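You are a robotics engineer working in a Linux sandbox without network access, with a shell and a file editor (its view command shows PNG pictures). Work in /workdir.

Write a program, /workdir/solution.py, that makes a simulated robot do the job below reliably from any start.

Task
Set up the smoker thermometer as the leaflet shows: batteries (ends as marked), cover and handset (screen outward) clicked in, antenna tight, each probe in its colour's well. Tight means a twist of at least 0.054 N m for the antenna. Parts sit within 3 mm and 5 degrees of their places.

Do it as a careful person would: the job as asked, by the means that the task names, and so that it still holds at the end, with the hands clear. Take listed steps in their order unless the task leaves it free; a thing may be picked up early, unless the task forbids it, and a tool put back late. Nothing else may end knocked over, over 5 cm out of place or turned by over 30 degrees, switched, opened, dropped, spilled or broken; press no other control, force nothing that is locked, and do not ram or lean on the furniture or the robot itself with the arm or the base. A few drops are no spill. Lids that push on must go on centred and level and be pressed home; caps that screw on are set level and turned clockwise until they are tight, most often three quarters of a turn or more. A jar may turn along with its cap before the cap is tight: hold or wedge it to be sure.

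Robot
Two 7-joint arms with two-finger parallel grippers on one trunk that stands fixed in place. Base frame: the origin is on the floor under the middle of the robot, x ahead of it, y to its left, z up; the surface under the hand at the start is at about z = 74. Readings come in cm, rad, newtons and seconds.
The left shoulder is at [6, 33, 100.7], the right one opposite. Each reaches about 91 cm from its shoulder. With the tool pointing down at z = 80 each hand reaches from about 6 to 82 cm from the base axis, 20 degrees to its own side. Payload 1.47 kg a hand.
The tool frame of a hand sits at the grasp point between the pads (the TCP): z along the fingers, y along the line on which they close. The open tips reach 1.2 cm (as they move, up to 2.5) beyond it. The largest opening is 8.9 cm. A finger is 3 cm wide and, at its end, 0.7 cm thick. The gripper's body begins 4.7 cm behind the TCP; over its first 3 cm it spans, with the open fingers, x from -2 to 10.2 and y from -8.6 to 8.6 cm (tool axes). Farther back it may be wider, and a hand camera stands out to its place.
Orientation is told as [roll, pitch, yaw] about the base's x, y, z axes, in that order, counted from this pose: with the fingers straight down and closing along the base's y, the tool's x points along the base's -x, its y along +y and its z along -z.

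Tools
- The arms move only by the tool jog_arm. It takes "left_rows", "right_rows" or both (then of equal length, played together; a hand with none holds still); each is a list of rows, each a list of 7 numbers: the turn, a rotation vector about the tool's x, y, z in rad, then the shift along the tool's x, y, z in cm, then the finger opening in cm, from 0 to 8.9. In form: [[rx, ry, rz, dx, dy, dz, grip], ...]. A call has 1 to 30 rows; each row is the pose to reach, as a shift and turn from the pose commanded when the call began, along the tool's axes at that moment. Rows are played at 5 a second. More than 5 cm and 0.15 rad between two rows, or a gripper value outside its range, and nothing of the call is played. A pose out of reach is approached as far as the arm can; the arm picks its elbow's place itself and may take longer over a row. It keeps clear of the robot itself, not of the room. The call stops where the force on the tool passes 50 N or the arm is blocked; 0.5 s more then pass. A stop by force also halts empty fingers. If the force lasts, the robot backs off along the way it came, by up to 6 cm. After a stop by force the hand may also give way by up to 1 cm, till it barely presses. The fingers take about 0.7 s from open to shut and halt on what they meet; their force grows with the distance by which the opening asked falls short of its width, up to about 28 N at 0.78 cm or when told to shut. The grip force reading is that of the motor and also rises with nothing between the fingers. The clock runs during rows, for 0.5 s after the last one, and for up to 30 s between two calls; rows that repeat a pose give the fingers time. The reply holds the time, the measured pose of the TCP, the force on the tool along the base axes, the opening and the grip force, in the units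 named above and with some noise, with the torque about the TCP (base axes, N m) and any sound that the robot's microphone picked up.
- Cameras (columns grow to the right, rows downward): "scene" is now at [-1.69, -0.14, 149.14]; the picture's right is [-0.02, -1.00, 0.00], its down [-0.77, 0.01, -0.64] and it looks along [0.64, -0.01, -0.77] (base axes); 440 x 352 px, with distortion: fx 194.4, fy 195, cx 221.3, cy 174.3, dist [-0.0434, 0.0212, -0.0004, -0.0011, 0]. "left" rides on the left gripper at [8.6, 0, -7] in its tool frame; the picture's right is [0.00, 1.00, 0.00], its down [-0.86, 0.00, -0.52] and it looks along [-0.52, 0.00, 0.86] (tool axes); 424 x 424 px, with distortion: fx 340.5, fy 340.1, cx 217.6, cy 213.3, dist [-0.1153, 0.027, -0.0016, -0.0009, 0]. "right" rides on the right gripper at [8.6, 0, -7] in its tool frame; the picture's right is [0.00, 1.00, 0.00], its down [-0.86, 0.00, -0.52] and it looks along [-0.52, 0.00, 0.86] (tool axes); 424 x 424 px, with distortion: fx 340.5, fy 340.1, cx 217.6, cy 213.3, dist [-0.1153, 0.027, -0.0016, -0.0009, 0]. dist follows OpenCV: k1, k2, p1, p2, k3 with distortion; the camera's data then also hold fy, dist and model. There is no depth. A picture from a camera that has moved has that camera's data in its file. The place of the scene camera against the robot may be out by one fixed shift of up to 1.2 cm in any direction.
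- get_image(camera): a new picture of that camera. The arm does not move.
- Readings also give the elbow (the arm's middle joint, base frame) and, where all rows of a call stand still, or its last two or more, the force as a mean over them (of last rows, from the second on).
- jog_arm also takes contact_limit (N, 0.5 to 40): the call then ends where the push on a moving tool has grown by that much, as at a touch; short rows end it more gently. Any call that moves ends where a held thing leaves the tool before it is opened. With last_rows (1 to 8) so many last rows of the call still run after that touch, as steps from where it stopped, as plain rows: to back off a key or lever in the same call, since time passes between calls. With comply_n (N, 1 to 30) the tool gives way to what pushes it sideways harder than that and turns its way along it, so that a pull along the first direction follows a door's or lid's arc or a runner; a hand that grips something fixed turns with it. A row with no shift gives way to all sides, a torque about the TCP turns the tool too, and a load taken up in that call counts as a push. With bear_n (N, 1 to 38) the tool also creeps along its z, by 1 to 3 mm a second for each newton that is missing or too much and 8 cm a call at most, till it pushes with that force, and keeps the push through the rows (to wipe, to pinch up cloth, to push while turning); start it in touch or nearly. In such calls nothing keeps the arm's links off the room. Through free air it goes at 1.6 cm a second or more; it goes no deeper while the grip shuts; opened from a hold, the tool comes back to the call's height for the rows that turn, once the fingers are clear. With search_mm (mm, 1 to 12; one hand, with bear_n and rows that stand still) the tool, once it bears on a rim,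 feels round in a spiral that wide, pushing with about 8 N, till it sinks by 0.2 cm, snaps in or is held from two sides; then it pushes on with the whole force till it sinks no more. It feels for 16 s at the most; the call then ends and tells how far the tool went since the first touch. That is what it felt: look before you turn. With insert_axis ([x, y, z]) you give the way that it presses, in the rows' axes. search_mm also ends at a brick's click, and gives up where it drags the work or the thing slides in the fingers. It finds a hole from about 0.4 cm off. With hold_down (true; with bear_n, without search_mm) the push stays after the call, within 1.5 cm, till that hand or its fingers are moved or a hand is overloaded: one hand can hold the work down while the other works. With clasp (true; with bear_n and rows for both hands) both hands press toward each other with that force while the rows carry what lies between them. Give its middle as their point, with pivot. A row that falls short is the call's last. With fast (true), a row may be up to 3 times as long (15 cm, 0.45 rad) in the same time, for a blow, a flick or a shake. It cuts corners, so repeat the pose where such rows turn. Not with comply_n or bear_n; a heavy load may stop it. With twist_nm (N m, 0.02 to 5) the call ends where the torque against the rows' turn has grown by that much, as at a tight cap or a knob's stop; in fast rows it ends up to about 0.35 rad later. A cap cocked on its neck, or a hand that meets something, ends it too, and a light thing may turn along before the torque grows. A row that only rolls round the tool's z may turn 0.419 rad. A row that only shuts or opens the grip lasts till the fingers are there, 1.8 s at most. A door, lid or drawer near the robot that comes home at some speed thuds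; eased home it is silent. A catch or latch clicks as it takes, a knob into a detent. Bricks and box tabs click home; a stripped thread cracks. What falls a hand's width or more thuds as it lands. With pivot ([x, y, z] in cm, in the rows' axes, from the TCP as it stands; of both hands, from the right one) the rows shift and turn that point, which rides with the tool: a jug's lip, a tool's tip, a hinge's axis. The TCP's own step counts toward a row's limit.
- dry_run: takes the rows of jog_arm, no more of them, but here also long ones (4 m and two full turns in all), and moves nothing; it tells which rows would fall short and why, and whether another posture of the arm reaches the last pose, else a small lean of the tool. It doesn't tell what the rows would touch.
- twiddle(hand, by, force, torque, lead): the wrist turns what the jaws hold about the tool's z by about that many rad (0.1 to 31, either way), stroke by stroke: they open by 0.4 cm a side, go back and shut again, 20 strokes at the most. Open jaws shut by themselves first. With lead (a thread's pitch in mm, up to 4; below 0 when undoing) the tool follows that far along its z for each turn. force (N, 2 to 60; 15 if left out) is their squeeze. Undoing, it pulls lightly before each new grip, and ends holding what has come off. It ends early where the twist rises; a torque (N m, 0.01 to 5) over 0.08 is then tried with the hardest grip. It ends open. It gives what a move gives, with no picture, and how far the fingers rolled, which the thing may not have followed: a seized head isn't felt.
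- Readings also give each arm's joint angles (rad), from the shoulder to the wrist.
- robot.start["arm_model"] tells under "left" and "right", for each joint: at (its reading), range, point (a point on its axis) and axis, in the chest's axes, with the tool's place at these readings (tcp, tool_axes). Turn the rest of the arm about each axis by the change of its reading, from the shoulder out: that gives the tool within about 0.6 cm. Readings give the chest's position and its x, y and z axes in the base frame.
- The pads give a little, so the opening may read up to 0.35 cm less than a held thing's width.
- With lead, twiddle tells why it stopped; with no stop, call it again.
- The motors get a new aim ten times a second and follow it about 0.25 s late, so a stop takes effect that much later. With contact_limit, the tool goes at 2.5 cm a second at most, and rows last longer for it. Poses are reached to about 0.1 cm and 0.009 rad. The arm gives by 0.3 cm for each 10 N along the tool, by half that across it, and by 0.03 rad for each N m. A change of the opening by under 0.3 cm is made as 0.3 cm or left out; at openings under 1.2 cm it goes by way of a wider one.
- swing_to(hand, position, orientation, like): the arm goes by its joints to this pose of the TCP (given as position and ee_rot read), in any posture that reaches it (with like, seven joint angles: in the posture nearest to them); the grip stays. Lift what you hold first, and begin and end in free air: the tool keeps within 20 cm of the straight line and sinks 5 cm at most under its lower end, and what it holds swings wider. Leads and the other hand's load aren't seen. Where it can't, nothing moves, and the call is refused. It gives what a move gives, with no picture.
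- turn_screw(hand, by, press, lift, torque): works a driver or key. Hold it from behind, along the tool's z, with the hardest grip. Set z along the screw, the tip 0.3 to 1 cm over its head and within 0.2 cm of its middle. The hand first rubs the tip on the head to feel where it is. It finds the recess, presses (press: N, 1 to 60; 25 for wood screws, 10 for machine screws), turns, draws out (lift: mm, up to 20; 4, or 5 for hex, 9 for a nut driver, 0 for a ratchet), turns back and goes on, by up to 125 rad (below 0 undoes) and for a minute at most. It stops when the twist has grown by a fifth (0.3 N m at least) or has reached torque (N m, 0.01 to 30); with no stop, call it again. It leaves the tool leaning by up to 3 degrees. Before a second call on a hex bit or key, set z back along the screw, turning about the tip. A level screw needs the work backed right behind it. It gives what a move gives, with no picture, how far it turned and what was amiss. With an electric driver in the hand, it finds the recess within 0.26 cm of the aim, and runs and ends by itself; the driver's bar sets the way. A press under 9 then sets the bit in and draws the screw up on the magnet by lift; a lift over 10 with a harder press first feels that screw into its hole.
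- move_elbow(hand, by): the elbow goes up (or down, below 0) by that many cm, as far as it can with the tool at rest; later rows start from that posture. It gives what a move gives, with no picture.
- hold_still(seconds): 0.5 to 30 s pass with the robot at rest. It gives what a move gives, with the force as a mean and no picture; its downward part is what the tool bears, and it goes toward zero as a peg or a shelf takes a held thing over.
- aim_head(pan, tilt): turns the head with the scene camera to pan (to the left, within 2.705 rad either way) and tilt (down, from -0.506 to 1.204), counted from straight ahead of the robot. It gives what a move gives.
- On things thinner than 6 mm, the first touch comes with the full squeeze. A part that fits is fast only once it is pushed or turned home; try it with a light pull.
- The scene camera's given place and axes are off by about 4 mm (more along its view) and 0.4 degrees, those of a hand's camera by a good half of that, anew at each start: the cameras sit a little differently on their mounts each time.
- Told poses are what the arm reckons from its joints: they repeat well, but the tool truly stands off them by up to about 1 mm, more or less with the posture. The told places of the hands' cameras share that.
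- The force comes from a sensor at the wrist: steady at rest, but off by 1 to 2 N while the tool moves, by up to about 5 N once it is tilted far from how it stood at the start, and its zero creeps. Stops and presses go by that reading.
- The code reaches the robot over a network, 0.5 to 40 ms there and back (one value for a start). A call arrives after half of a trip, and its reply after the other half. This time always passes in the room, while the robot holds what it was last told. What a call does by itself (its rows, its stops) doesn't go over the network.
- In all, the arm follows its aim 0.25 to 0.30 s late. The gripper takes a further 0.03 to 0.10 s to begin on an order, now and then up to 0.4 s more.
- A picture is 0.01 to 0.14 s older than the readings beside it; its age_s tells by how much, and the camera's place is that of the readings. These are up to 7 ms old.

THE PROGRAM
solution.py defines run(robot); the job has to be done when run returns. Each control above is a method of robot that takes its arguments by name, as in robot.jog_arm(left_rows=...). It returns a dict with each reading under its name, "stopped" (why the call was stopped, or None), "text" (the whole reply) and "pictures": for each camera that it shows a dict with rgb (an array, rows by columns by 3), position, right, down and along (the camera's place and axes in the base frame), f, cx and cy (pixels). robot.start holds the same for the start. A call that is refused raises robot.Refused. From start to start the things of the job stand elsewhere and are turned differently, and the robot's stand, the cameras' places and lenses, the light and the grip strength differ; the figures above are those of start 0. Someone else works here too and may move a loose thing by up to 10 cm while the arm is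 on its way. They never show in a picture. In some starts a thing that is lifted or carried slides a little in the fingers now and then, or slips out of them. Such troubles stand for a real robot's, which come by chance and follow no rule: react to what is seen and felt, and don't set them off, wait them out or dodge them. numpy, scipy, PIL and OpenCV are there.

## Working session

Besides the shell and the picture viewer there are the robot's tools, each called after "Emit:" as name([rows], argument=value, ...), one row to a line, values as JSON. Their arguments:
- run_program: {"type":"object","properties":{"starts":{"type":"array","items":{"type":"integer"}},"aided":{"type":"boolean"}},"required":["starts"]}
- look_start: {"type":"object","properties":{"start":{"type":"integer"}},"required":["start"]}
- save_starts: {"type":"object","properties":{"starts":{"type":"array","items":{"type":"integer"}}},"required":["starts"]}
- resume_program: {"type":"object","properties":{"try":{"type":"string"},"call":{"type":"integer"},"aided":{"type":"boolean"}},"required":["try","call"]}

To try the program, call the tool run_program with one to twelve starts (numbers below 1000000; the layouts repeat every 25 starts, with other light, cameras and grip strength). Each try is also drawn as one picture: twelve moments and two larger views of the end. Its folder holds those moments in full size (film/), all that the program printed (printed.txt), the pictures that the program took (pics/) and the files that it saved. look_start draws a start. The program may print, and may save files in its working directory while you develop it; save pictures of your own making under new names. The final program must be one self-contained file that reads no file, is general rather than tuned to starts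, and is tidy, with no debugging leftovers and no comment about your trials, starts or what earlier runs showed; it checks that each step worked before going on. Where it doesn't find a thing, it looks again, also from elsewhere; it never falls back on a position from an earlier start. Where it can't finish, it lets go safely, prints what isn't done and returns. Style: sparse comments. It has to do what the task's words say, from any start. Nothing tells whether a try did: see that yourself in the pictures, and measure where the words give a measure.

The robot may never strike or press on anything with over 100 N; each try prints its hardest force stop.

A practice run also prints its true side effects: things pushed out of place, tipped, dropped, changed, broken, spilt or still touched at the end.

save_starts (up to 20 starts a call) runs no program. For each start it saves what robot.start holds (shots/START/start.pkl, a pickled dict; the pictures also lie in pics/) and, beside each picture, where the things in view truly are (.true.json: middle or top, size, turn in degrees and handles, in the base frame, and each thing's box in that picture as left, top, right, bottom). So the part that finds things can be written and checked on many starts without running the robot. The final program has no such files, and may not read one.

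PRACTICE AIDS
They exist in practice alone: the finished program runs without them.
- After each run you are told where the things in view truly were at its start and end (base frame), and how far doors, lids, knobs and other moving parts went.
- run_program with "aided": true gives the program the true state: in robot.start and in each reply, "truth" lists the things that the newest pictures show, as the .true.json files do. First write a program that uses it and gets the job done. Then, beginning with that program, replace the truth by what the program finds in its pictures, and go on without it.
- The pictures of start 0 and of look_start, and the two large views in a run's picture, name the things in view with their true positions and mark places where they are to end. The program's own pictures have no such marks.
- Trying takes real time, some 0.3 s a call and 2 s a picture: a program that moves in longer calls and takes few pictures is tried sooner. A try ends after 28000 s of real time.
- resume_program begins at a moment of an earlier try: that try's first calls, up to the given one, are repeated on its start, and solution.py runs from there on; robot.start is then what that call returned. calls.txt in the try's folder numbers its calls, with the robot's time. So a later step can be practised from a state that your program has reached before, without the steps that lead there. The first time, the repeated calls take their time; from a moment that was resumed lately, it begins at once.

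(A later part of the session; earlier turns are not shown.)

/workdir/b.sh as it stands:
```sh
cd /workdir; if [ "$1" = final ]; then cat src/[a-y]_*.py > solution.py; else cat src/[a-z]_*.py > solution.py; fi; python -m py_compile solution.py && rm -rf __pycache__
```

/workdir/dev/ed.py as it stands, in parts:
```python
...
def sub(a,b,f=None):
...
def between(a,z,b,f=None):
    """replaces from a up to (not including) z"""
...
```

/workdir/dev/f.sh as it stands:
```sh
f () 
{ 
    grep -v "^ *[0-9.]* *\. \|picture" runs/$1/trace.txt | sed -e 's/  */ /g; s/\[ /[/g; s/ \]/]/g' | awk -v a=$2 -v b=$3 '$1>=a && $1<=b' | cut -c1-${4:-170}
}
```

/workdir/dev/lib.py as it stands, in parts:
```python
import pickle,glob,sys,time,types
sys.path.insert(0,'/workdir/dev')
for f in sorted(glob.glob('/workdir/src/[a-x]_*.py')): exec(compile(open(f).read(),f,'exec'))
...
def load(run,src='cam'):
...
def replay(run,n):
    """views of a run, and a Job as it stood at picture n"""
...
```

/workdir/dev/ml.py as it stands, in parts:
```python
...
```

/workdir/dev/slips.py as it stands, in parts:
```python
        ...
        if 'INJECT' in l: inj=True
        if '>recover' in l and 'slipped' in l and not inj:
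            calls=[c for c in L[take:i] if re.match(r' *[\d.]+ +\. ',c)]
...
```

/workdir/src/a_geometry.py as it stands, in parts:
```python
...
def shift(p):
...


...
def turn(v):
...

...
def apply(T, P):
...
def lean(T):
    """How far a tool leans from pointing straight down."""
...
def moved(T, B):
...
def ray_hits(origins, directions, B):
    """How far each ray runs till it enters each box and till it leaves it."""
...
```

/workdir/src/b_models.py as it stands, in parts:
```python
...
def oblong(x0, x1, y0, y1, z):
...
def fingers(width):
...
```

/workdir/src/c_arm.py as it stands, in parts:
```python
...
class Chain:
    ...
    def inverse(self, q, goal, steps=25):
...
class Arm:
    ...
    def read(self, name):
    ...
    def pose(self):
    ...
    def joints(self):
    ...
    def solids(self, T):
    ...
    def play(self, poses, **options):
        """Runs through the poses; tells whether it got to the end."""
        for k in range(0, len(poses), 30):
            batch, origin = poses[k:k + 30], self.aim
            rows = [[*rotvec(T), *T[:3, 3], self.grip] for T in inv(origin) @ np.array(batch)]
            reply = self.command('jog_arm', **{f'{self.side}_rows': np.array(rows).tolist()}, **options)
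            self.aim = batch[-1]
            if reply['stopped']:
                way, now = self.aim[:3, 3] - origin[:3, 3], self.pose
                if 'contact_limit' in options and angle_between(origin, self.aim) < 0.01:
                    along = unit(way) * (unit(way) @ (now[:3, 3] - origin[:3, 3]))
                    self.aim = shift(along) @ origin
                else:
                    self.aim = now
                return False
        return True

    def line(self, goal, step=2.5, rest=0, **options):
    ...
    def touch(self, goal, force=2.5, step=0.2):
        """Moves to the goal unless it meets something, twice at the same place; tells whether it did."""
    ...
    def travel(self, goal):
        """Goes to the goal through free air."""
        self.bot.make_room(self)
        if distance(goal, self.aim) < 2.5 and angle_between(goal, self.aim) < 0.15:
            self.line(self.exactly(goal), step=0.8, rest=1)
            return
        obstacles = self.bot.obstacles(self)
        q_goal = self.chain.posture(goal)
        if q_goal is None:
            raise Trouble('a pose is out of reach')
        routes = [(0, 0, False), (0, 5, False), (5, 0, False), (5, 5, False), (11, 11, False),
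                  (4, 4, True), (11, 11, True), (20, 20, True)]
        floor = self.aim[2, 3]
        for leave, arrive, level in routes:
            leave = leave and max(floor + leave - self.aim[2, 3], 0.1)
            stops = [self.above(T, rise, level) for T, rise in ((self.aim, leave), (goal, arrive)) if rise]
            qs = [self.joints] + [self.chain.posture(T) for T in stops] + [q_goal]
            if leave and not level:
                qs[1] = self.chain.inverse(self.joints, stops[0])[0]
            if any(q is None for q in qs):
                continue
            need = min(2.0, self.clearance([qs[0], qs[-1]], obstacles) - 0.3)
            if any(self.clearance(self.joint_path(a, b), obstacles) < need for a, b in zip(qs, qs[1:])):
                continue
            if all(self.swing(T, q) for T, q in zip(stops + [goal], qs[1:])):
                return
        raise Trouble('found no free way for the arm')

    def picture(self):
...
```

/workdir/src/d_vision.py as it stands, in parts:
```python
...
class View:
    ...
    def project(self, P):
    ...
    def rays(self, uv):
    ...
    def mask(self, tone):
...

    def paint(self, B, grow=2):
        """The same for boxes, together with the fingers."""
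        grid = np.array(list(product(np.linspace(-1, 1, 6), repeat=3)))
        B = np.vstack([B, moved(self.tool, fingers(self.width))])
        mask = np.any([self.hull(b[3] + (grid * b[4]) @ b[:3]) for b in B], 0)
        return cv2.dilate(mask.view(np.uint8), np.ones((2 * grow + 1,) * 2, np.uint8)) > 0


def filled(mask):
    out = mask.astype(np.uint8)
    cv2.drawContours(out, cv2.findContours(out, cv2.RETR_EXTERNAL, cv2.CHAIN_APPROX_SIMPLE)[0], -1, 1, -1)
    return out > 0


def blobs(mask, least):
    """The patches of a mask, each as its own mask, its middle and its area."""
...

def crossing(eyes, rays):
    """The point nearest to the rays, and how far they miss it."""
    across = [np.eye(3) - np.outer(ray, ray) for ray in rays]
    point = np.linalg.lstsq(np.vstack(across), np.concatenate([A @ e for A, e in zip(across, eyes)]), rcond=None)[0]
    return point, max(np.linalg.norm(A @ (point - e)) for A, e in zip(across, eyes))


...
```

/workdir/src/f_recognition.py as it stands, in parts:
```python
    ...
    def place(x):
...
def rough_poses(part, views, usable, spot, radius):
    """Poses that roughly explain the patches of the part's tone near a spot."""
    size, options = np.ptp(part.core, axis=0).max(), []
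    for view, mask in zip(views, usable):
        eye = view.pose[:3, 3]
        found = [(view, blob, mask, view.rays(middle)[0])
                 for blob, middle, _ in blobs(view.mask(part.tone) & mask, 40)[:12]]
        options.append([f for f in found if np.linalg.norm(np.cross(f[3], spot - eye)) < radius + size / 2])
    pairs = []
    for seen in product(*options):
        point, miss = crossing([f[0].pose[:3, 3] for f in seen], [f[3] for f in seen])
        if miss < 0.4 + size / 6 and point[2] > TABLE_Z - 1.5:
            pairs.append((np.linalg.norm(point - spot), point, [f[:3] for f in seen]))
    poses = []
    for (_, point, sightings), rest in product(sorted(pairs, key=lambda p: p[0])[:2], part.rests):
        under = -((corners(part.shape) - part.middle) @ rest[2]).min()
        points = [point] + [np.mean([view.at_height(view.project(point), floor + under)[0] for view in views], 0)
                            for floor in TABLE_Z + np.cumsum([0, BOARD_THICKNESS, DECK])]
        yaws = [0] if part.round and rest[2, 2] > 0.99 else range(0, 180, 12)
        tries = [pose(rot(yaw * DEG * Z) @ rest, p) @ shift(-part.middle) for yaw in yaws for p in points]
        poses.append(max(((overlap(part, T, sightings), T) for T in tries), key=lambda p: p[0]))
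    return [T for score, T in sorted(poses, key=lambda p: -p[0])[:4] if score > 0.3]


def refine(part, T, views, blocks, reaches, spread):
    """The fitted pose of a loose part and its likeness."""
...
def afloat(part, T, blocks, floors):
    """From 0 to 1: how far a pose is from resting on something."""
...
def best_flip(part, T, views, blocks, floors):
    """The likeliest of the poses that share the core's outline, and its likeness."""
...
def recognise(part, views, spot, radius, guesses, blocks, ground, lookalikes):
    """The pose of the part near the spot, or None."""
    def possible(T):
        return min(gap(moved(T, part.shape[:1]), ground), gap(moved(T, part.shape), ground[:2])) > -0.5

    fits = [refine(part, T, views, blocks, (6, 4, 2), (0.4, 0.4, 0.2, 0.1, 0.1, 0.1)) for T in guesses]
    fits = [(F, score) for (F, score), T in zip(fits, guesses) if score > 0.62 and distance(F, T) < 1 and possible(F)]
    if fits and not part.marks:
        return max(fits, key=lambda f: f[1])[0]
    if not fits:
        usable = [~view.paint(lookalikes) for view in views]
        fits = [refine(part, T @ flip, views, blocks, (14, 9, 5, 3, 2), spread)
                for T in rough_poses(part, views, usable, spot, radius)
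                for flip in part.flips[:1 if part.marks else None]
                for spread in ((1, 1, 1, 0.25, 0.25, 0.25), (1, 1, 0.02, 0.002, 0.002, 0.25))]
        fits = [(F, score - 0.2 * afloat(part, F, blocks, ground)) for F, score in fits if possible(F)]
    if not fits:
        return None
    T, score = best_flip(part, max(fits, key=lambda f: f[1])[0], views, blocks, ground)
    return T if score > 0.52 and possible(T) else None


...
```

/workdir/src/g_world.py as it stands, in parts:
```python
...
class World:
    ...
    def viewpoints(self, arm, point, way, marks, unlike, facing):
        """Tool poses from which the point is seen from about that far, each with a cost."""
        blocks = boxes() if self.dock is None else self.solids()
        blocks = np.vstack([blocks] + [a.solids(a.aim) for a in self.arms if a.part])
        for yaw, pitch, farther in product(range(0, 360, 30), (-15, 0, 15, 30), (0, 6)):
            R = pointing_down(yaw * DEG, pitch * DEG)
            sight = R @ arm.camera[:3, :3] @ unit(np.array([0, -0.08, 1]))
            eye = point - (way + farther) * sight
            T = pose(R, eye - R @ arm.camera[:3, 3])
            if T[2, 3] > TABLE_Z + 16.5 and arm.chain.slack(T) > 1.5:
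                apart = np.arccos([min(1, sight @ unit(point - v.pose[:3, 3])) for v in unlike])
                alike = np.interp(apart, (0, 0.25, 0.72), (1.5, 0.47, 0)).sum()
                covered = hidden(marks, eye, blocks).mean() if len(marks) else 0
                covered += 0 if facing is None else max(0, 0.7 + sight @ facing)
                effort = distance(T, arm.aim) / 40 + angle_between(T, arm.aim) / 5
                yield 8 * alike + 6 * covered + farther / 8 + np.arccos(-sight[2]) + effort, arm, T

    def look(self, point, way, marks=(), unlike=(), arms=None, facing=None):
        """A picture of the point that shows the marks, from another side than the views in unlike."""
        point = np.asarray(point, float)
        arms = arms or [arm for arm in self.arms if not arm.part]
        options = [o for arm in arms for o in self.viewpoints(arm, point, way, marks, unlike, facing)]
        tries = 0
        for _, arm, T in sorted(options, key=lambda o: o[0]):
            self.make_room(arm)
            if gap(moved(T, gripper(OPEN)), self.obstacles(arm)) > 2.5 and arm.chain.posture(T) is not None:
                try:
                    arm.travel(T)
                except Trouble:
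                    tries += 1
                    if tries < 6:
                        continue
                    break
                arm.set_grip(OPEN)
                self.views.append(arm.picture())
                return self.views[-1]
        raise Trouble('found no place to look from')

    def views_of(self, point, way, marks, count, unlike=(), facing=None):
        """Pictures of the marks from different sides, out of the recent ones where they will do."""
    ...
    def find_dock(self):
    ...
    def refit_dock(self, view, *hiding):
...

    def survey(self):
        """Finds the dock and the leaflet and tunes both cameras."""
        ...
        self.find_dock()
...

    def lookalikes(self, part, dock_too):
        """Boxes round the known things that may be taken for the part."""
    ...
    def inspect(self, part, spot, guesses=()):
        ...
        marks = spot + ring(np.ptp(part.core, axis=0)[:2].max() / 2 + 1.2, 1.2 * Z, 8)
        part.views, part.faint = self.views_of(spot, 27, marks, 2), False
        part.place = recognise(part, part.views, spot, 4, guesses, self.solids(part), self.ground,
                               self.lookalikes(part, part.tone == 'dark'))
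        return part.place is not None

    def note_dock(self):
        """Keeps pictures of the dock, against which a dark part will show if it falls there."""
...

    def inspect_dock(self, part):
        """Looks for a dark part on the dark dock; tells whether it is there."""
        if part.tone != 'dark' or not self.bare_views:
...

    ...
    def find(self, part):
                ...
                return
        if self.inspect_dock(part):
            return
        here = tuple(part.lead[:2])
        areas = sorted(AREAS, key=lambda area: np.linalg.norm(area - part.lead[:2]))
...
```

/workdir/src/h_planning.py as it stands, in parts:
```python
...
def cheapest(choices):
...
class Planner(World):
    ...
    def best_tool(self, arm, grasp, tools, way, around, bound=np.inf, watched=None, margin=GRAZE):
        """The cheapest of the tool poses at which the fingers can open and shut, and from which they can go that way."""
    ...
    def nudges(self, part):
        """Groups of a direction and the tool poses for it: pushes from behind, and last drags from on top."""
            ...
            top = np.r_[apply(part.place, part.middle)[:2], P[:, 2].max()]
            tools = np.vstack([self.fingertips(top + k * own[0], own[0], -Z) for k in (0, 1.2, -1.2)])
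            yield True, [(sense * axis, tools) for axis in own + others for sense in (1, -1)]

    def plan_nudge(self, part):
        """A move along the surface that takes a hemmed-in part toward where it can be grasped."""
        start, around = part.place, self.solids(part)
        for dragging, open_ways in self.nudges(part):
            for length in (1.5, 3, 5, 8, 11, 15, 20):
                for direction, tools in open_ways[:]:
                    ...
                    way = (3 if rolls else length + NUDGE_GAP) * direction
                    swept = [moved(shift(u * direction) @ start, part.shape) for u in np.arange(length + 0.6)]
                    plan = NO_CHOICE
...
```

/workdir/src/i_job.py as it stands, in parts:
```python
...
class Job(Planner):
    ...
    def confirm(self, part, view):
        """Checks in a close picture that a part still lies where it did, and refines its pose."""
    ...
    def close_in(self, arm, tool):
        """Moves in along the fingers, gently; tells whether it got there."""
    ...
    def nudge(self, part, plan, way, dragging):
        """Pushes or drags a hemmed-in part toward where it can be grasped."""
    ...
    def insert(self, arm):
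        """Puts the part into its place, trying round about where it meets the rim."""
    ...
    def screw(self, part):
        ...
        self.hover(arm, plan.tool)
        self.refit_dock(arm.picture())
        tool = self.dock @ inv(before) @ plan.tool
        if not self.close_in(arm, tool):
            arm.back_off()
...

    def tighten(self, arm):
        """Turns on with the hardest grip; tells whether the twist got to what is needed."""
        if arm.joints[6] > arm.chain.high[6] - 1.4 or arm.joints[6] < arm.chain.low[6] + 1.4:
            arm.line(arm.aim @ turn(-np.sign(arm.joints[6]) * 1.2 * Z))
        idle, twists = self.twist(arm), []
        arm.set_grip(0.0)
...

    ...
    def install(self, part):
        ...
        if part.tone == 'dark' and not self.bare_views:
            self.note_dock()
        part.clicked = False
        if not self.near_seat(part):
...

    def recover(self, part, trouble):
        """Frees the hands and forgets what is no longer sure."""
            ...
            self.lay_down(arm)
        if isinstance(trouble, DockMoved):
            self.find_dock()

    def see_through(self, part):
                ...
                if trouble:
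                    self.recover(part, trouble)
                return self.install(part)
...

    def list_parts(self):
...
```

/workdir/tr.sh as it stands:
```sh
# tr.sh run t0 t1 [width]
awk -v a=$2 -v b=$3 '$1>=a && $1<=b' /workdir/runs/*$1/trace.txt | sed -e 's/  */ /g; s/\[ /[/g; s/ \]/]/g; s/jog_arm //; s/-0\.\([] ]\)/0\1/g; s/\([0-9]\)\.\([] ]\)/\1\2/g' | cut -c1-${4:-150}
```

```bash
cd /workdir && . dev/f.sh; f 038_start224 556 588 140 | head -24; echo; f 038_start221 536 541 140; echo; f 038_start226 762 860 110 | grep -v "<inspect False" | head -24; echo;  f 038_start220 668 760 110 | grep -v "<inspect False" | head -20; echo; f 038_start210 130 210 110 | grep -v "<inspect False" | head
```

```text
 556.4 >install red probe
 556.4 >find red probe
 556.4 >inspect red probe [63.76 -12.83 86.14] [T([63.76 -6.86 75.67] x[1. 0. 0.] z[-0. 0. 1.]),T([63.77 -10.86 75.68] x[1. 0. 0.] z[-0. 0. 
 563.6 <inspect False None
 563.6 >inspect red probe [63.74 -6.83 86.12] [T([63.76 -6.86 75.67] x[1. 0. 0.] z[-0. 0. 1.])]
 563.6 <inspect False None
 563.6 >inspect red probe [63.76 -10.83 86.13] [T([63.77 -10.86 75.68] x[1. 0. 0.] z[-0. 0. 1.])]
 563.6 <inspect False None
 563.6 >inspect red probe [63.77 -14.83 86.15] [T([63.79 -14.86 75.7] x[1. 0. 0.] z[-0. 0. 1.])]
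 563.6 <inspect False None
 563.6 >inspect red probe [63.79 -18.83 86.16] [T([63.8 -18.86 75.71] x[1. 0. 0.] z[-0. 0. 1.])]
 563.6 <inspect False None
 563.6 >inspect_dock red probe
 563.6 <inspect_dock False None
 571.2 >inspect red probe [73.08 -2.64 76.]
 574.5 !inspect Trouble('found no place to look from')
 574.5 !find Trouble('found no place to look from')
 574.5 !install Trouble('found no place to look from')
 574.5 >recover red probe found no place to look from
 574.5 >install red probe
 574.5 >find red probe
 574.5 >inspect red probe [63.76 -12.83 86.14] [T([63.76 -6.86 75.67] x[1. 0. 0.] z[-0. 0. 1.]),T([63.77 -10.86 75.68] x[1. 0. 0.] z[-0. 0. 
 582.6 <inspect False None
 582.6 >inspect red probe [63.74 -6.83 86.12] [T([63.76 -6.86 75.67] x[1. 0. 0.] z[-0. 0. 1.])]

 536.1 >install red probe
 536.1 >find red probe
 536.1 >inspect_dock red probe
 536.1 <inspect_dock False None
 538.3 >inspect red probe [77.09 1.76 76.]
 540.4 !inspect Trouble('found no place to look from')
 540.4 !find Trouble('found no place to look from')
 540.4 !install Trouble('found no place to look from')
 540.4 >recover red probe found no place to look from
 540.4 >install red probe
 540.4 >find red probe
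 540.4 >inspect_dock red probe
 540.4 <inspect_dock False None

 762.9 >install red probe
 762.9 >find red probe
 762.9 >inspect_dock red probe
 762.9 <inspect_dock False None
 765.8 >inspect red probe [74.29 -2.54 76.]
 785.8 >inspect red probe [74.29 -3.55 76.]
 810.0 >inspect red probe [74.54 -3.79 76.]
 834.3 >inspect red probe [73.59 -1.17 76.]
 849.0 !find Lost('the red probe is nowhere to be seen')
 849.0 !install Lost('the red probe is nowhere to be seen')
 849.0 >finish 

 668.4 >install red probe
 668.4 >find red probe
 668.4 >inspect_dock red probe
 668.4 <inspect_dock False None
 671.2 >inspect red probe [74.82 9.99 76.]
 687.2 >inspect red probe [74.76 9.97 76.]
 717.5 >inspect red probe [74.76 9.97 76.]
 750.7 !find Lost('the red probe is nowhere to be seen')
 750.7 !install Lost('the red probe is nowhere to be seen')
 750.7 >finish 

 130.6 >install battery
 130.6 >find battery
 130.6 >inspect_dock battery
 130.6 <inspect_dock False None
 133.1 >inspect battery [66.18 15.5 76.]
 137.7 >inspect battery [65.8 14.8 76.]
 160.9 >inspect battery [66.8 14.54 76.]
 174.0 >inspect battery [61.98 -0.75 76.]
 180.0 >inspect battery [59.24 -0.73 76.]
 180.0 >inspect battery [56.49 -0.74 76.]
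```

```bash
cd /workdir && p(){ grep picture runs/038_start$1/trace.txt | awk -v a=$2 -v b=$3 '$1>a && $1<b {printf "%s,",$3}'; echo; }; p 224 565 575; p 221 536 541; p 226 763 775; p 220 668 680; p 210 130 145; python - <<'E'
import pickle
for s,k in((224,'red'),(221,'red'),(226,'red'),(220,'red'),(210,'battery')):
    log=pickle.load(open(f'/workdir/runs/038_start{s}/log.pkl','rb'))
    print(s,{(tuple(t['centre']),t.get('yaw'),t.get('tilt')) for c in log[-25:] for t in c['truth'] if t['name'].startswith(k)})
E
```

```text
58,
55,
76,77,
67,68,
26,27,28,29,30,31,32,
224 {((63.7, -11.0, 81.6), -90.0, 0), ((69.0, -3.2, 75.9), -93.0, 102)}
221 {((74.3, 1.5, 78.8), -74.0, 137), ((68.7, -11.0, 81.6), -90.0, 0)}
226 {((63.7, -26.0, 81.6), -90.0, 0), ((74.9, 2.1, 74.7), 176.0, 90)}
220 {((72.9, 6.0, 75.9), -26.0, 90), ((68.7, -11.0, 81.6), -90.0, 0)}
210 {((62.0, 21.5, 75.9), 107.0, 11), ((65.3, 16.5, 76.7), 101.0, 106), ((49.0, 21.0, 75.8), -94.0, 7), ((67.5, 14.6, 75.9), -4.0, 27)}
```

```bash
cd /workdir && rm -f v/a.png; python dev/ml.py 4 0.8 038_start224:58 038_start221:55 038_start226:76,77 038_start220:67,68 038_start210:27,28
```

```text
(no output)
```

View /workdir/v/a.png

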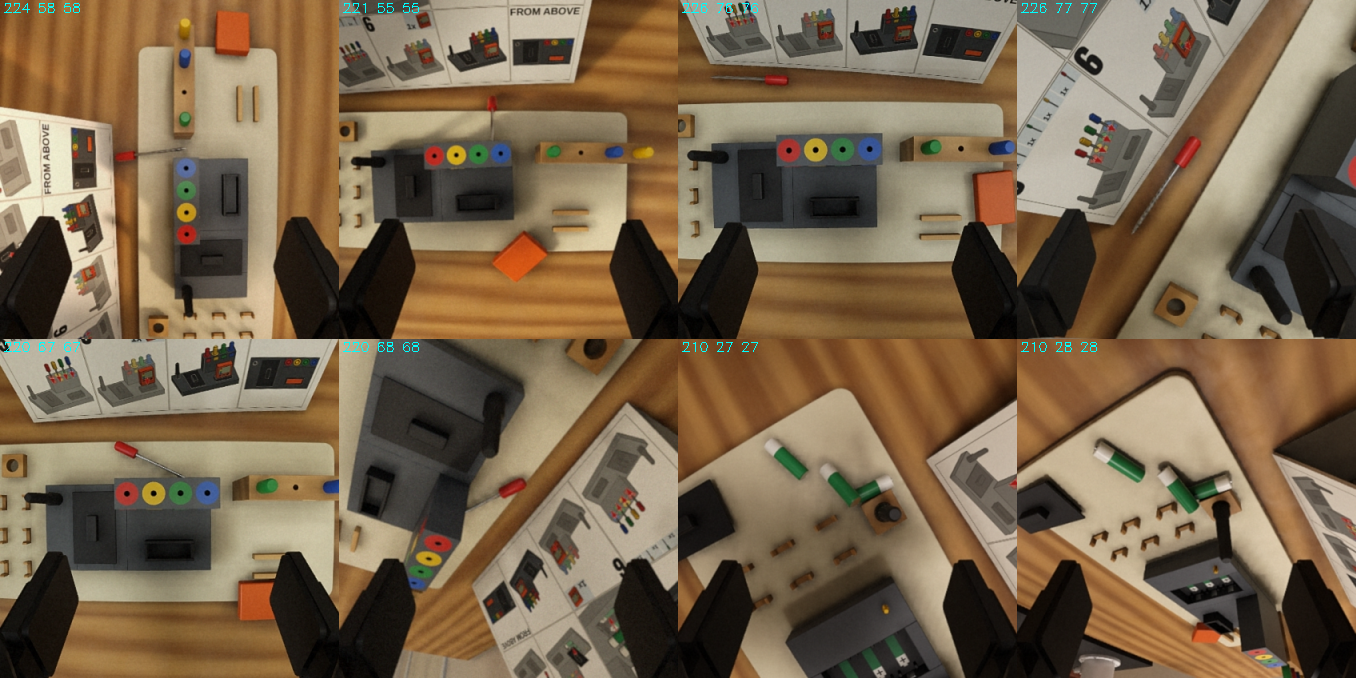

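```bash
cd /workdir && sh tr.sh 038_start226 763 786 120 | grep -v "swing_to\| \. " | head; cat > /tmp/t.py <<'E'
import sys;sys.path.insert(0,'/workdir/dev')
from lib import *
for run,ns,spot in (('038_start226',(76,77),(74.29,-2.54,76)),('038_start226',(77,78),(74.29,-2.54,76)),('038_start220',(67,68),(74.82,9.99,76)),('038_start220',(68,69),(74.82,9.99,76))):
    V,J=replay(run,ns[1]);p=[q for q in J.parts if q.name=='red probe'][0];p.place=None
    views=[V[n] for n in ns];spot=np.array(spot);t0=time.time()
    look=J.lookalikes(p,False)
    usable=[~v.paint(look) for v in views]
    for v,u in zip(views,usable): print([(b[1].round(),int(b[2])) for b in blobs(v.mask('red')&u,40)], v.pose[:3,3], v.project(spot))
    T=recognise(p,views,spot,4,[],J.solids(p),J.ground,look)
    print(None if T is None else (apply(T,(0,0,6.05)),T[:3,2],refine(p,T,views,J.solids(p),(2,),[.1]*6)[1]),'%.1f'%(time.time()-t0))
    for T in rough_poses(p,views,usable,spot,4):
      for flip in p.flips:
        F,s=refine(p,T@flip,views,J.solids(p),(14,9,5,3,2),(1, 1, 0.02, 0.002, 0.002, 0.25));print('  ',apply(T,p.middle),T[:3,2],'->',apply(F,p.middle),F[:3,2],'%.2f'%s)
E
python /tmp/t.py
```

```text
 765.8 picture 76 right
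 765.8 >inspect red probe [74.29 -2.54 76]
 771.2 picture 77 left
 777.9 picture 78 left
 777.9 <inspect False None
 783.6 picture 79 right
 785.8 picture 80 right
 785.8 >inspect red probe [74.29 -3.55 76]
 785.8 <inspect False None
[(array([122.,  99.]), 334)] [ 61.769 -13.703 115.075] [122.465  99.444]
[] [ 73.588  -1.352 102.932] [217.197 186.725]
None 0.0
[] [ 73.588  -1.352 102.932] [217.197 186.725]
[(array([222., 173.]), 597)] [65.262 13.097 96.057] [218.481 186.771]
None 0.0
[(array([157., 138.]), 335)] [ 66.625   3.085 115.162] [156.834 137.552]
[(array([216., 186.]), 427)] [ 63.772  28.827 100.724] [217.078 185.586]
(array([72.895,  5.913, 76.117]), array([ 0.428,  0.903, -0.022]), np.float64(0.9578947368421052)) 0.7
   [74.766  9.962 76.075] [0.308 0.949 0.07 ] -> [74.772  9.906 76.073] [0.417 0.906 0.07 ] 0.77
   [74.766  9.962 76.075] [0.308 0.949 0.07 ] -> [74.737  9.942 76.073] [-0.383 -0.921 -0.07 ] 0.54
   [74.766  9.962 76.075] [0. 0. 1.] -> [74.656  9.38  76.076] [-0.  0.  1.] 0.36
   [74.766  9.962 76.075] [0. 0. 1.] -> [74.051 10.392 76.075] [-0. -0. -1.] 0.16
[(array([216., 186.]), 427)] [ 63.772  28.827 100.724] [217.078 185.586]
[(array([216., 185.]), 443)] [ 63.818  28.808 100.743] [217.362 184.798]
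None 0.8
   [75.216  9.103 74.928] [0.308 0.949 0.07 ] -> [75.24   9.08  74.929] [0.365 0.928 0.07 ] 0.98
   [75.216  9.103 74.928] [0.308 0.949 0.07 ] -> [75.203  9.08  74.929] [-0.395 -0.916 -0.07 ] 0.57
   [71.002 16.377 84.45 ] [0. 0. 1.] -> [70.932 14.089 84.451] [-0. -0.  1.] 0.02
   [71.002 16.377 84.45 ] [0. 0. 1.] -> [71.691 15.367 84.45 ] [ 0.  0. -1.] 0.11
```

```bash
cd /workdir && . dev/f.sh; f 038_start205 497 612 170 | grep "<find\|<plan_nudge\|!" ; f 038_start216 583 602 170 | grep "<find\|<plan_nudge\|!"; f 038_start219 328 660 170 | grep "<find\|<plan_nudge\|!pick"; rm -f v/a.png; grep picture runs/038_start219/trace.txt | awk '$1>328 && $1<400 {printf "%s,",$3}'; python dev/ml.py 4 0.8 038_start205:76,77 038_start216:77,78
```

```text
 504.6 <find None T([71.73 -18.42 76.13] x[0. 0. -1.] z[-0.94 -0.35 -0.])
 504.6 <plan_nudge [Choice(1.7 right T([60.62 -21.98 79.31] x[-0.99 0.17 0.] z[0. 0. -1.]) open 0.0),[-0.01 3. -0.],True] 
 541.0 <find None T([71.74 -18.04 75.91] x[-0.01 -0. -1.] z[-0.93 -0.36 0.01])
 548.2 <plan_nudge [Choice(0.8 right T([60.38 -21.15 79.13] x[-0.1 0.99 0.] z[0. 0. -1.]) open 0.0),[-5.6 -0.02 0.01],True] 
 580.1 <find None T([72.18 -17.94 75.72] x[-0.02 -0.01 -1.] z[-0.92 -0.38 0.02])
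 580.1 <plan_nudge [Choice(0.8 right T([60.92 -21.19 79.11] x[-0.13 0.99 0.] z[0. 0. -1.]) open 0.0),[-5.6 -0.02 0.01],True] 
 611.1 <find None T([71.84 -16.68 75.73] x[-0.01 -0.01 -1.] z[-0.89 -0.46 0.01])
 611.1 !pick Trouble('no way to grasp the red probe')
 611.1 !bring Trouble('no way to grasp the red probe')
 611.1 !install Trouble('no way to grasp the red probe')
 600.6 <find None T([70.98 -11.35 76.44] x[0.04 -0.01 -1.] z[-0.97 0.23 -0.04])
 600.6 !pick Trouble('no way to grasp the red probe')
 600.6 !bring Trouble('no way to grasp the red probe')
 600.6 !install Trouble('no way to grasp the red probe')
 328.8 <plan_nudge [Choice(5.8 right T([77.33 -8.6 77.13] x[0.09 -0.87 -0.49] z[0.15 0.5 -0.85]) open 0.0),[0.01 8.6 0.],False] 
 375.2 <find None T([76.87 3.99 74.58] x[0. 0. -1.] z[0.01 1. 0.])
 375.2 <plan_nudge [Choice(4.7 left T([77.11 0.68 77.09] x[0.35 0.83 -0.43] z[0.14 -0.5 -0.85]) open 0.0),[0.06 5.6 0.],False] 
 411.8 <find None T([76.88 9.32 74.6] x[-0. 0.05 -1.] z[-0.01 1. 0.05])
 411.8 <plan_nudge [Choice(2.1 left T([77.38 5.5 76.88] x[-0.94 -0.01 -0.34] z[0.34 0. -0.94]) open 0.0),[-0.02 2.1 0.],False] 
 437.9 <find None T([76.87 10.73 74.63] x[-0. -0.01 -1.] z[0.02 1. -0.01])
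 437.9 <plan_nudge [Choice(3.0 left T([77.64 6.54 77.04] x[0.9 -0.28 0.33] z[0.34 -0.01 -0.94]) open 0.0),[0.12 5.6 -0.],False] 
 472.6 <find None T([76.93 15.68 74.64] x[-0. 0.06 -1.] z[-0.06 1. 0.06])
 472.6 <plan_nudge [Choice(4.0 left T([77.22 21.48 77.02] x[0.45 0.78 -0.43] z[0.03 -0.5 -0.87]) open 0.0),[0.34 -5.59 -0.],False] 
 508.4 <find None T([77.18 11.98 74.72] x[-0. 0.05 -1.] z[-0.07 1. 0.05])
 508.4 <plan_nudge [Choice(2.8 left T([77.59 17.72 76.93] x[0.71 0.67 -0.23] z[0.19 -0.49 -0.85]) open 0.0),[0.15 -2.09 -0.],False] 
 537.2 <find None T([77.23 11.01 74.58] x[-0. 0.04 -1.] z[-0.06 1. 0.04])
 557.4 !pick Trouble('the fingers missed the battery')
 564.9 <find None T([80.86 17.16 74.68] x[-0. -0. -1.] z[0.38 0.92 -0.])
 564.9 <plan_nudge [Choice(2.8 left T([78.84 11.78 76.97] x[0.28 -0.93 -0.24] z[0.47 0.35 -0.81]) open 0.0),[1.38 3.32 -0.],False] 
 595.2 <find None T([81.78 19.29 74.79] x[0. 0.01 -1.] z[0.3 0.95 0.01])
 595.2 <plan_nudge [Choice(2.3 left T([78.71 16.07 76.95] x[-0.9 -0.44 -0.07] z[0.24 -0.35 -0.91]) open 0.0),[0.62 2.01 0.],False] 
 621.4 <find None T([82.25 20.06 74.77] x[0. 0.02 -1.] z[0.12 0.99 0.02])
 654.7 <find None T([44.3 -1.32 74.67] x[0. -0.01 -1.] z[0.01 -1. 0.01])
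46,47,48,49,
```

View /workdir/v/a.png

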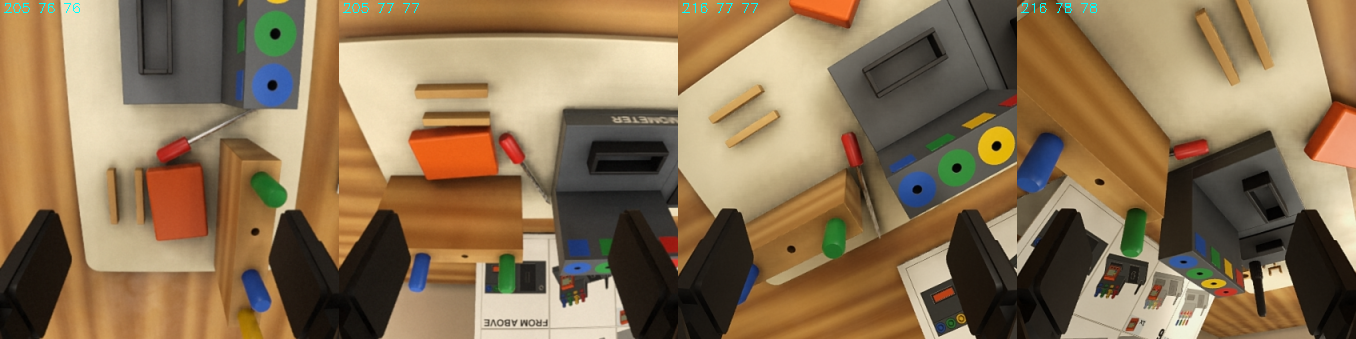

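```bash
cd /workdir && sh tr.sh 038_start205 548 578 150 | grep -v "swing_to\|picture" | head -24;  sh tr.sh 038_start216 260 320 150 | grep  "nudge\|<find\| \. .* l [0-9]* *p" | head -20
```

```text
 548.2 >confirm red probe view59
 548.2 <confirm None T([71.73 -18.2 75.95] x[0 0 -1] z[-0.93 -0.36 0])
 548.2 <plan_pick Choice(inf None None open None) 
 548.2 <plan_pick Choice(inf None None open None) 
 548.2 <plan_pick Choice(inf None None open None) 
 548.2 <plan_pick Choice(inf None None open None) 
 548.2 <plan_pick Choice(inf None None open None) 
 548.2 <plan_pick Choice(inf None None open None) 
 548.2 <plan_pick Choice(inf None None open None) 
 548.2 <plan_pick Choice(inf None None open None) 
 548.2 <plan_pick Choice(17.6 right T([57.58 -21.71 78.34] x[0.9 0.35 0.26] z[0.24 0.09 -0.97]) open 2.1) 
 548.2 <plan_nudge [Choice(0.8 right T([60.38 -21.15 79.13] x[-0.1 0.99 0] z[0 0 -1]) open 0.0),[-5.6 -0.02 0.01],True] 
 548.2 >nudge red probe Choice(0.8 right T([60.38 -21.15 79.13] x[-0.1 0.99 0] z[0 0 -1]) open 0.0) [-5.6 -0.02 0.01] True
 548.2 >hover right T([60.38 -21.15 79.13] x[-0.1 0.99 0] z[0 0 -1])
 560.4 >confirm red probe view60
 560.4 <confirm None T([71.68 -17.91 75.95] x[0 0 -1] z[-0.93 -0.37 0])
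 561.7 . r 1 p[60.39 -21.15 85.11] w0.00 F[0.4 0.3 0] 
 561.7 >close_in right T([60.4 -21.02 79.13] x[-0.1 0.99 0] z[0 0 -1])
 563.0 . r 4 p[60.43 -21 82.65] w0.00 F[0.1 0.1 0.2] 
 564.8 . r 6 3.5 p[60.41 -21.04 80.27] w0.00 F[0 0.4 0.5] 
 566.5 . r 6 3 p[60.38 -21.04 79.19] w0.00 F[0 0.4 0.5] 
 566.5 <close_in True 
 567.7 . r 7 2.5 p[60.4 -21.02 79] w0.00 F[-0.1 0.3 0.8] stopped in row 3 (right hand): the force on the tool changed by as much as was asked; the com
 568.8 . r 6 2.5 p[60.41 -21.02 79] w0.00 F[-0.1 0.4 0.6] stopped in row 3 (right hand): the force on the tool changed by as much as was asked; the co
 263.5 . swing_to l p[59.23 5.19 94.15] w3.01 F[0 0.3 0.4] 
 267.4 . swing_to l p[53.58 15.93 96.7] w8.84 F[0.2 -0.2 0.5] 
 268.4 <find None T([59.84 19.67 77.96] x[-0.87 0.43 -0.24] z[0.16 -0.21 -0.96])
 271.4 . swing_to l p[60.62 20.18 85.94] w8.35 F[0.3 -0.9 0.4] 
 271.4 <plan_nudge [Choice(5.0 left T([56.83 18.44 78.85] x[-0.77 0.39 -0.5] z[0 -0.79 -0.61]) open 0.0),[0.95 1.87 0],False] 
 271.4 >nudge cover Choice(5.0 left T([56.83 18.44 78.85] x[-0.77 0.39 -0.5] z[0 -0.79 -0.61]) open 0.0) [0.95 1.87 0] False
 276.3 . swing_to l p[56.83 23.2 87.52] w3.01 F[0.2 -0.2 0.6] 
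 277.2 . swing_to l p[56.84 23.2 82.51] w3.01 F[0.4 -0.1 0.8] 
 288.7 . swing_to l p[59.8 14.41 94.75] w0.00 F[0.2 0 0.4] 
 291.8 . swing_to l p[59.78 27.94 93.46] w8.87 F[0 0.2 0.3] 
 291.8 <find None T([59.97 19.66 77.71] x[-0.88 0.4 -0.25] z[0.22 -0.13 -0.97])
 291.8 <plan_nudge [Choice(5.1 left T([56.7 18.5 78.86] x[-0.79 0.36 -0.5] z[0.03 -0.79 -0.61]) open 0.0),[0.88 1.91 0],False] 
 291.8 >nudge cover Choice(5.1 left T([56.7 18.5 78.86] x[-0.79 0.36 -0.5] z[0.03 -0.79 -0.61]) open 0.0) [0.88 1.91 0] False
 296.3 . swing_to l p[56.5 23.21 82.51] w2.95 F[-0.4 -0.4 0.1] 
 308.0 . swing_to l p[59.96 14.5 94.71] w0.00 F[0.4 0 0.4] 
 311.1 . swing_to l p[59.91 27.94 93.42] w8.84 F[0.1 0 0.4] 
 311.1 <find None T([60.2 20.14 76.72] x[-0.96 0.27 -0.01] z[-0.01 0.01 1])
 316.2 . swing_to l p[60.11 20.22 85.61] w3.76 F[0.2 0.1 0.4] 
```

```bash
cd /workdir && sh tr.sh 038_start205 568.9 575 170 | grep -v "swing_to\|picture" | head; python - <<'E'
import pickle
log=pickle.load(open(f'/workdir/runs/038_start205/log.pkl','rb'))
for i in range(54,66): print(i,[(t['centre'],t.get('yaw')) for t in log[i]['truth'] if t['name'][:3] in('red','han')])
E
```

```text
 573.1 . r 19 p[54.98 -20.99 77.57] w0.00 F[3.6 0.1 5] 
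 573.9 . r 1 p[54.76 -21.03 77.87] w0.00 F[0.1 0.4 0.2] 
54 [([66.2, -20.6, 75.9], -70.0), ([63.1, -27.1, 76.1], 6.0)]
55 [([66.2, -20.6, 75.9], -70.0), ([63.1, -27.1, 76.1], 6.0)]
56 [([66.2, -20.6, 75.9], -70.0), ([63.1, -27.1, 76.1], 6.0)]
57 [([66.1, -20.3, 75.9], -69.0), ([63.1, -27.1, 76.1], 6.0)]
58 [([66.1, -20.3, 75.9], -69.0), ([63.1, -27.1, 76.1], 6.0)]
59 [([66.1, -20.3, 75.9], -69.0), ([63.1, -27.1, 76.1], 6.0)]
60 [([66.1, -20.3, 75.9], -69.0), ([63.1, -27.1, 76.1], 6.0)]
61 [([66.6, -20.3, 75.9], -68.0), ([63.1, -27.1, 76.1], 6.0)]
62 [([66.6, -20.3, 75.9], -68.0), ([63.1, -27.1, 76.1], 6.0)]
63 [([66.6, -20.3, 75.9], -68.0), ([63.1, -27.1, 76.1], 6.0)]
64 [([66.6, -19.5, 75.9], -63.0), ([63.1, -27.1, 76.1], 6.0)]
65 [([66.6, -19.5, 75.9], -63.0), ([63.1, -27.1, 76.1], 6.0)]
```

```bash
cd /workdir && grep " 56[3-8]\." runs/038_start205/calls.txt; cat > solution.py <<'E'
import numpy as np
from scipy.spatial.transform import Rotation as Ro
def run(robot):
    R=Ro.from_euler('xyz',robot.start['right_ee_rot']).as_matrix()@np.diag([-1,1,-1.])
    def go(way,n,**k):
        r=robot.jog_arm(right_rows=[[0,0,0,*(R.T@np.array(way)*i/n),0] for i in range(1,n+1)],**k);print(r['right_position'],r['right_force'],r['stopped'])
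        p=robot.get_image(camera='right');print([t['centre'] for t in p['truth'] if t['name'][:3]=='red'])
    go(np.array([61.9,-21.6,79.6])-robot.start['right_position'],4)
    go((0,0,-1),6,contact_limit=2.5)
    go((-.93,-.37,0),5,bear_n=4)
    go((-.93,-.37,0),5,bear_n=8)
    go((-.93,-.37,0),5,bear_n=2)
E
```

```text
321 563.0 s jog_arm
322 564.8 s jog_arm
323 566.5 s jog_arm
324 567.7 s jog_arm
325 568.8 s jog_arm
```

Emit:
resume_program(try="038_start205", call=322, aided=true)

```text
start 205: the program ran to its end; ended at 576 s after 10 calls; force stops 0; side effects: dock board is still touched; dock handset is still touched; picture: runs/040_start205/film.png
truly, at the start (base frame, cm): red probe middle [68.7, -26.0, 81.6], turned -90.0 degrees; yellow probe middle [68.7, -34.0, 81.6], turned -90.0 degrees; green probe middle [68.7, -22.0, 81.6], turned -90.0 degrees; blue probe middle [68.7, -30.0, 81.6], turned -90.0 degrees; battery middle [62.2, 11.2, 76.3], turned 92.0 degrees; battery middle [52.7, 15.5, 75.9], turned 93.0 degrees; battery cover middle [75.0, 25.3, 75.7], turned -173.0 degrees; antenna middle [72.7, 12.0, 79.1], turned -90.0 degrees; handset middle [63.1, -27.1, 76.1], turned 6.0 degrees
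truly, at the end (base frame, cm): battery cover middle [63.9, -1.1, 78.4], turned -90.0 degrees; antenna middle [67.9, 4.3, 81.9], turned -94.0 degrees; handset middle [62.7, -27.5, 76.1], turned 9.0 degrees; cream prep board middle [63.9, -5.6, 79.2], turned -90.0 degrees; thermometer dock middle [63.9, -5.6, 80.4], turned -90.0 degrees; thermometer leaflet middle [91.3, -6.0, 87.3], turned -91.0 degrees
[61.96, -21.67, 79.58] [0.0, 0.4, 0.4] None
[[79.9, -4.9, 74.7]]
[61.92, -21.64, 78.6] [0.0, 0.6, 0.5] None
[[79.9, -4.9, 74.7]]
[61.03, -22.0, 77.87] [0.2, 0.8, 0.7] None
[[79.9, -4.9, 74.7]]
[60.54, -22.14, 77.57] [4.7, 2.2, 6.7] None
[[79.9, -4.9, 74.7]]
[59.58, -22.46, 77.63] [8.2, 3.8, 1.5] None
[[79.9, -4.9, 74.7]]
```

```bash
cd /workdir && PYTHONPATH=dev python - <<'E'
from ed import *
sub("""            if reply['stopped']:
                way, now""","""            if 'out of reach' in reply['text']:
                self.aim = self.pose
                return False
            if reply['stopped']:
                way, now""")
sub("""                qs[1] = self.chain.inverse(self.joints, stops[0])[0]
""","""                q, miss = self.chain.inverse(self.joints, stops[0])
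                qs[1] = q if miss < 0.1 else qs[1]
""")
sub("""        if arm.joints[6] > arm.chain.high[6] - 1.4 or arm.joints[6] < arm.chain.low[6] + 1.4:
            arm.line(arm.aim @ turn(-np.sign(arm.joints[6]) * 1.2 * Z))
""","""        room = arm.chain.high[6] - arm.joints[6] * np.sign(arm.chain.axes[6] @ arm.chain.tool[:3, 2])
        if room < 1.6:
            arm.line(arm.aim @ turn((room - 1.6) * Z))
""")
sub("""        self.refit_dock(arm.picture())
        tool = self.dock @ inv(before) @ plan.tool
        if not self.close_in(arm, tool):""","""        view = arm.picture()
        self.refit_dock(view)
        tool, part.place = self.dock @ inv(before) @ plan.tool, self.dock @ inv(before) @ part.place
        self.confirm(part, view)
        if not self.close_in(arm, tool):""")
sub("""            if reply['stopped']:
                tight = self.tighten(arm)
            if tight:
                break
""","""            tight = arm.width > 1 and reply['stopped'] and self.tighten(arm)
            if tight or arm.width < 1:
                break
""")
between("    def paint(self","def filled(",'''    def paint(self, B):
        """The same for boxes, together with the fingers."""
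        pixels = np.indices(self.size // 4).T
        enter, leave = ray_hits(self.pose[:3, 3], self.rays(4 * pixels + 1.5),
                                np.vstack([B, moved(self.tool, fingers(self.width))]))
        mask = (leave > np.maximum(enter, 0)).any(1).reshape(pixels.shape[:2])
        return cv2.resize(mask.astype(np.float32), self.raw.shape[1::-1]) > 0.1


''')
sub("(-15, 0, 15, 30), (0, 6)):","(-15, 0, 15, 30), (0, 6, 13)):")
sub("if tries < 6:","if tries < 12:")
sub("""        part.views, part.faint = self.views_of(spot, 27, marks, 2), False
""","""        try:
            part.views, part.faint = self.views_of(spot, 27, marks, 2), False
        except Trouble:
            return False
""")
sub("""    if fits and not part.marks:
        return max(fits, key=lambda f: f[1])[0]
    if not fits:
        usable = [~view.paint(lookalikes) for view in views]
        fits = [refine(part, T @ flip, views, blocks, (14, 9, 5, 3, 2), spread)
                for T in rough_poses(part, views, usable, spot, radius)
                for flip in part.flips[:1 if part.marks else None]
                for spread in ((1, 1, 1, 0.25, 0.25, 0.25), (1, 1, 0.02, 0.002, 0.002, 0.25))]
        fits = [(F, score - 0.2 * afloat(part, F, blocks, ground)) for F, score in fits if possible(F)]
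    if not fits:
        return None
    T, score = best_flip(part, max(fits, key=lambda f: f[1])[0], views, blocks, ground)
""","""    guessed = len(fits)
    if max([score for _, score in fits], default=0) < 0.8:
        usable = [~view.paint(lookalikes) for view in views]
        others = [refine(part, T @ flip, views, blocks, (14, 9, 5, 3, 2), spread)
                  for T in rough_poses(part, views, usable, spot, radius)
                  for flip in part.flips[:1 if part.marks else None]
                  for spread in ((1, 1, 1, 0.25, 0.25, 0.25), (1, 1, 0.02, 0.002, 0.002, 0.25))]
        fits += [(F, score - 0.05 - 0.2 * afloat(part, F, blocks, ground)) for F, score in others if possible(F)]
    if not fits:
        return None
    k = np.argmax([score for _, score in fits])
    if k < guessed and not part.marks:
        return fits[k][0]
    T, score = best_flip(part, fits[k][0], views, blocks, ground)
""")
sub("""        found = [(view, blob, mask, view.rays(middle)[0])
                 for blob, middle, _ in blobs(view.mask(part.tone) & mask, 40)[:12]]
""","""        patches = blobs(view.mask(part.tone) & mask, 40)[:12]
        whole = np.sort(np.ptp(part.core, axis=0))[1:].prod() * (view.focal[0] / np.linalg.norm(spot - eye)) ** 2
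        patches += [half for blob, _, area in patches if 1.3 < area / whole < 3 for half in halves(blob)]
        found = [(view, blob, mask, view.rays(middle)[0]) for blob, middle, _ in patches]
""")
sub("sorted(pairs, key=lambda p: p[0])[:2], part.rests)","sorted(pairs, key=lambda p: p[0])[:5], part.rests)")
sub('''def crossing(''','''def halves(blob):
    """A patch cut in two across and along, in case that it is two things that touch."""
    pixels = np.indices(blob.shape[::-1]).T
    offsets = pixels - pixels[blob].mean(0)
    axes = np.linalg.eigh(np.cov(offsets[blob].T))[1].T
    return [half for axis in (*axes, *-axes) for half in blobs(blob & (offsets @ axis > 0), 40)[:1]]


def crossing(''')
sub("""        if self.inspect_dock(part):
            return
""","""        if self.inspect_dock(part):
            return
""")
E
cat > /tmp/t.py <<'E'
import sys;sys.path.insert(0,'/workdir/dev')
from lib import *
for run,ns,spot,name,gs in (('038_start226',(77,78),(74.29,-2.54,76),'red probe',0),('038_start210',(27,28),(66.18,15.5,76),'battery',0),('038_start210',(28,29),(65.8,14.8,76),'battery',0),('038_start219',(91,92),(72.6,16.9,79),'antenna',1)):
    V,J=replay(run,ns[1]);p=[q for q in J.parts if q.name==name and (q.place is None or name!='battery')][0];p.place=None
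    views=[V[n] for n in ns];spot=np.array(spot);t0=time.time()
    look=J.lookalikes(p,p.tone=='dark');g=[J.board@T for T in p.stands]*gs
    T=recognise(p,views,spot,4,g,J.solids(p),J.ground,look)
    print(None if T is None else (apply(T,p.middle),T[:3,2],refine(p,T,views,J.solids(p),(2,),[.1]*6)[1]),'%.1f'%(time.time()-t0),[q.place[:3,3] for q in J.parts if q.name==name and q.place is not None])
    for T in g: print(refine(p,T,views,J.solids(p),(6,4,2),(0.4, 0.4, 0.2, 0.1, 0.1, 0.1))[1])
E
python /tmp/t.py
```

```text
(array([74.53 , -2.267, 74.339]), array([-0.075, -0.997,  0.008]), np.float64(0.9171974522292994)) 0.5 []
(array([66.637, 14.672, 76.048]), array([ 0.984, -0.137, -0.115]), np.float64(0.7314814814814815)) 0.6 [array([61.934, 21.496, 75.869]), array([68.149, 18.86 , 75.838])]
(array([65.397, 15.761, 76.929]), array([-0.178,  0.913, -0.367]), np.float64(0.9137931034482759)) 0.6 [array([61.934, 21.496, 75.869]), array([68.149, 18.86 , 75.838])]
(array([71.883, 15.456, 80.211]), array([ 0., -0.,  1.]), np.float64(0.9454545454545454)) 0.5 []
0.7894736842105263
```

```bash
cd /workdir && PYTHONPATH=dev python - <<'E'
from ed import *
sub("default=0) < 0.8:","default=0) < 0.88:")
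sub('''    def survey(self):''','''    def check_dock(self):
        try:
            self.refit_dock(self.dock_views(1)[0])
        except DockMoved:
            self.find_dock()
            self.refit_dock(self.dock_views(1)[0])

    def dock_views(self, count):
        marks = apply(self.dock, oblong(-5, 2, -10, 10, DECK + 0.2))
        return self.views_of(apply(self.dock, (0, 2, DECK)), 31, marks, count)

    def survey(self):''')
between("    def note_dock(","    def inspect_dock(","")
sub('''        """Looks for a dark part on the dark dock; tells whether it is there."""''','''        """Looks for a dark part on the dark dock, against earlier pictures; tells whether it is there."""''')
sub("            self.note_dock()\n","            self.bare_views = self.dock_views(2)\n")
sub("""        if isinstance(trouble, DockMoved):
            self.find_dock()
""","""        self.check_dock()
""")
sub("def recover(self, part, trouble):","def recover(self, part):")
sub("self.recover(part, trouble)","self.recover(part)")
sub("moved(shift(u * direction) @ start, part.shape) for u","moved(shift(u * direction) @ start, bulk) for u")
sub("""        start, around = part.place, self.solids(part)
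        for dragging""","""        start, around = part.place, self.solids(part)
        bulk = part.shape[:1] if isinstance(part, Probe) else part.shape
        for dragging""")
sub("for k in (0, 1.2, -1.2)])","for k in (0, 0.6, -0.6)])")
E
sed -i 's/>recover" in l/XX/' dev/slips.py
python - <<'E'
s=open('/workdir/dev/slips.py').read()
s=s.replace("if '>recover' in l and 'slipped' in l and not inj:","if '!install' in l and 'slipped' in l and not inj:")
open('/workdir/dev/slips.py','w').write(s)
E
sed -i "s/^FAULTS = .*/FAULTS = ''/" src/z_dev.py; sh b.sh; cat >> solution.py <<'E'

def work(self):
    self.survey(); self.list_parts()
    for part in [p for p in self.parts if p.name in ('battery','cover','handset')]:
        if part.name=='battery' and apply(part.place,part.middle)[2]>76.1: continue
        for k in (0,2):
            group=list(self.nudges(part))[-1][1]
            d,tools=group[k]
            d=d*np.sign(-d[0]+1e-3)
            plan=cheapest(self.best_tool(a,SHUT,tools,3*d,self.solids(part)) for a in self.arms)
            if not plan.arm: continue
            before=apply(part.place,part.middle)
            self.nudge(part,plan,3*d,True)
            print(part.name,k,3*d,apply(part.place,part.middle)-before,round(lean(plan.tool)/DEG))
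Job.work=work
E
```

```text
(no output)
```

Emit:
run_program(starts=[218], aided=true)

```text
start 218: the program ran to its end; ended at 162 s after 111 calls; force stops 0; side effects: none; picture: runs/041_start218/film.png
truly, at the start (base frame, cm): red probe middle [63.7, -11.0, 81.6], turned -90.0 degrees; yellow probe middle [63.7, -19.0, 81.6], turned -90.0 degrees; green probe middle [63.7, -7.0, 81.6], turned -90.0 degrees; blue probe middle [63.7, -15.0, 81.6], turned -90.0 degrees; battery middle [41.7, 29.4, 74.7], turned -140.0 degrees; battery middle [48.8, 33.5, 75.9], turned 140.0 degrees; battery cover middle [63.9, 36.0, 76.3], turned -94.0 degrees; antenna middle [67.7, 27.0, 79.1], turned -90.0 degrees; handset middle [47.2, -18.0, 76.1], turned -18.0 degrees; thermometer dock middle [59.2, 9.5, 80.4], turned -90.0 degrees; cream prep board middle [59.2, 9.5, 79.2], turned -90.0 degrees
truly, at the end (base frame, cm): yellow probe middle [63.7, -19.0, 81.6], turned -90.0 degrees; green probe middle [63.7, -7.0, 81.6], turned -90.0 degrees; blue probe middle [63.7, -15.0, 81.6], turned -90.0 degrees; battery middle [40.6, 29.3, 74.7], turned -135.0 degrees; battery middle [41.2, 33.2, 74.7], turned 135.0 degrees; battery cover middle [63.9, 36.0, 76.3], turned -94.0 degrees; antenna middle [67.7, 27.0, 79.1], turned -90.0 degrees; handset middle [47.2, -18.0, 76.1], turned -18.0 degrees
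battery 0 [-2.28  1.95  0.  ] [-5.26 -0.99 -1.09] 0
battery 2 [-3. -0.  0.] [-2.37  0.6  -0.  ] 0
Stopped: the battery is not where it was. Not done: battery, battery, battery, cover, antenna, red probe, yellow probe, green probe, blue probe, handset.
t 162 cpu 20 pics 40 calls 71
```

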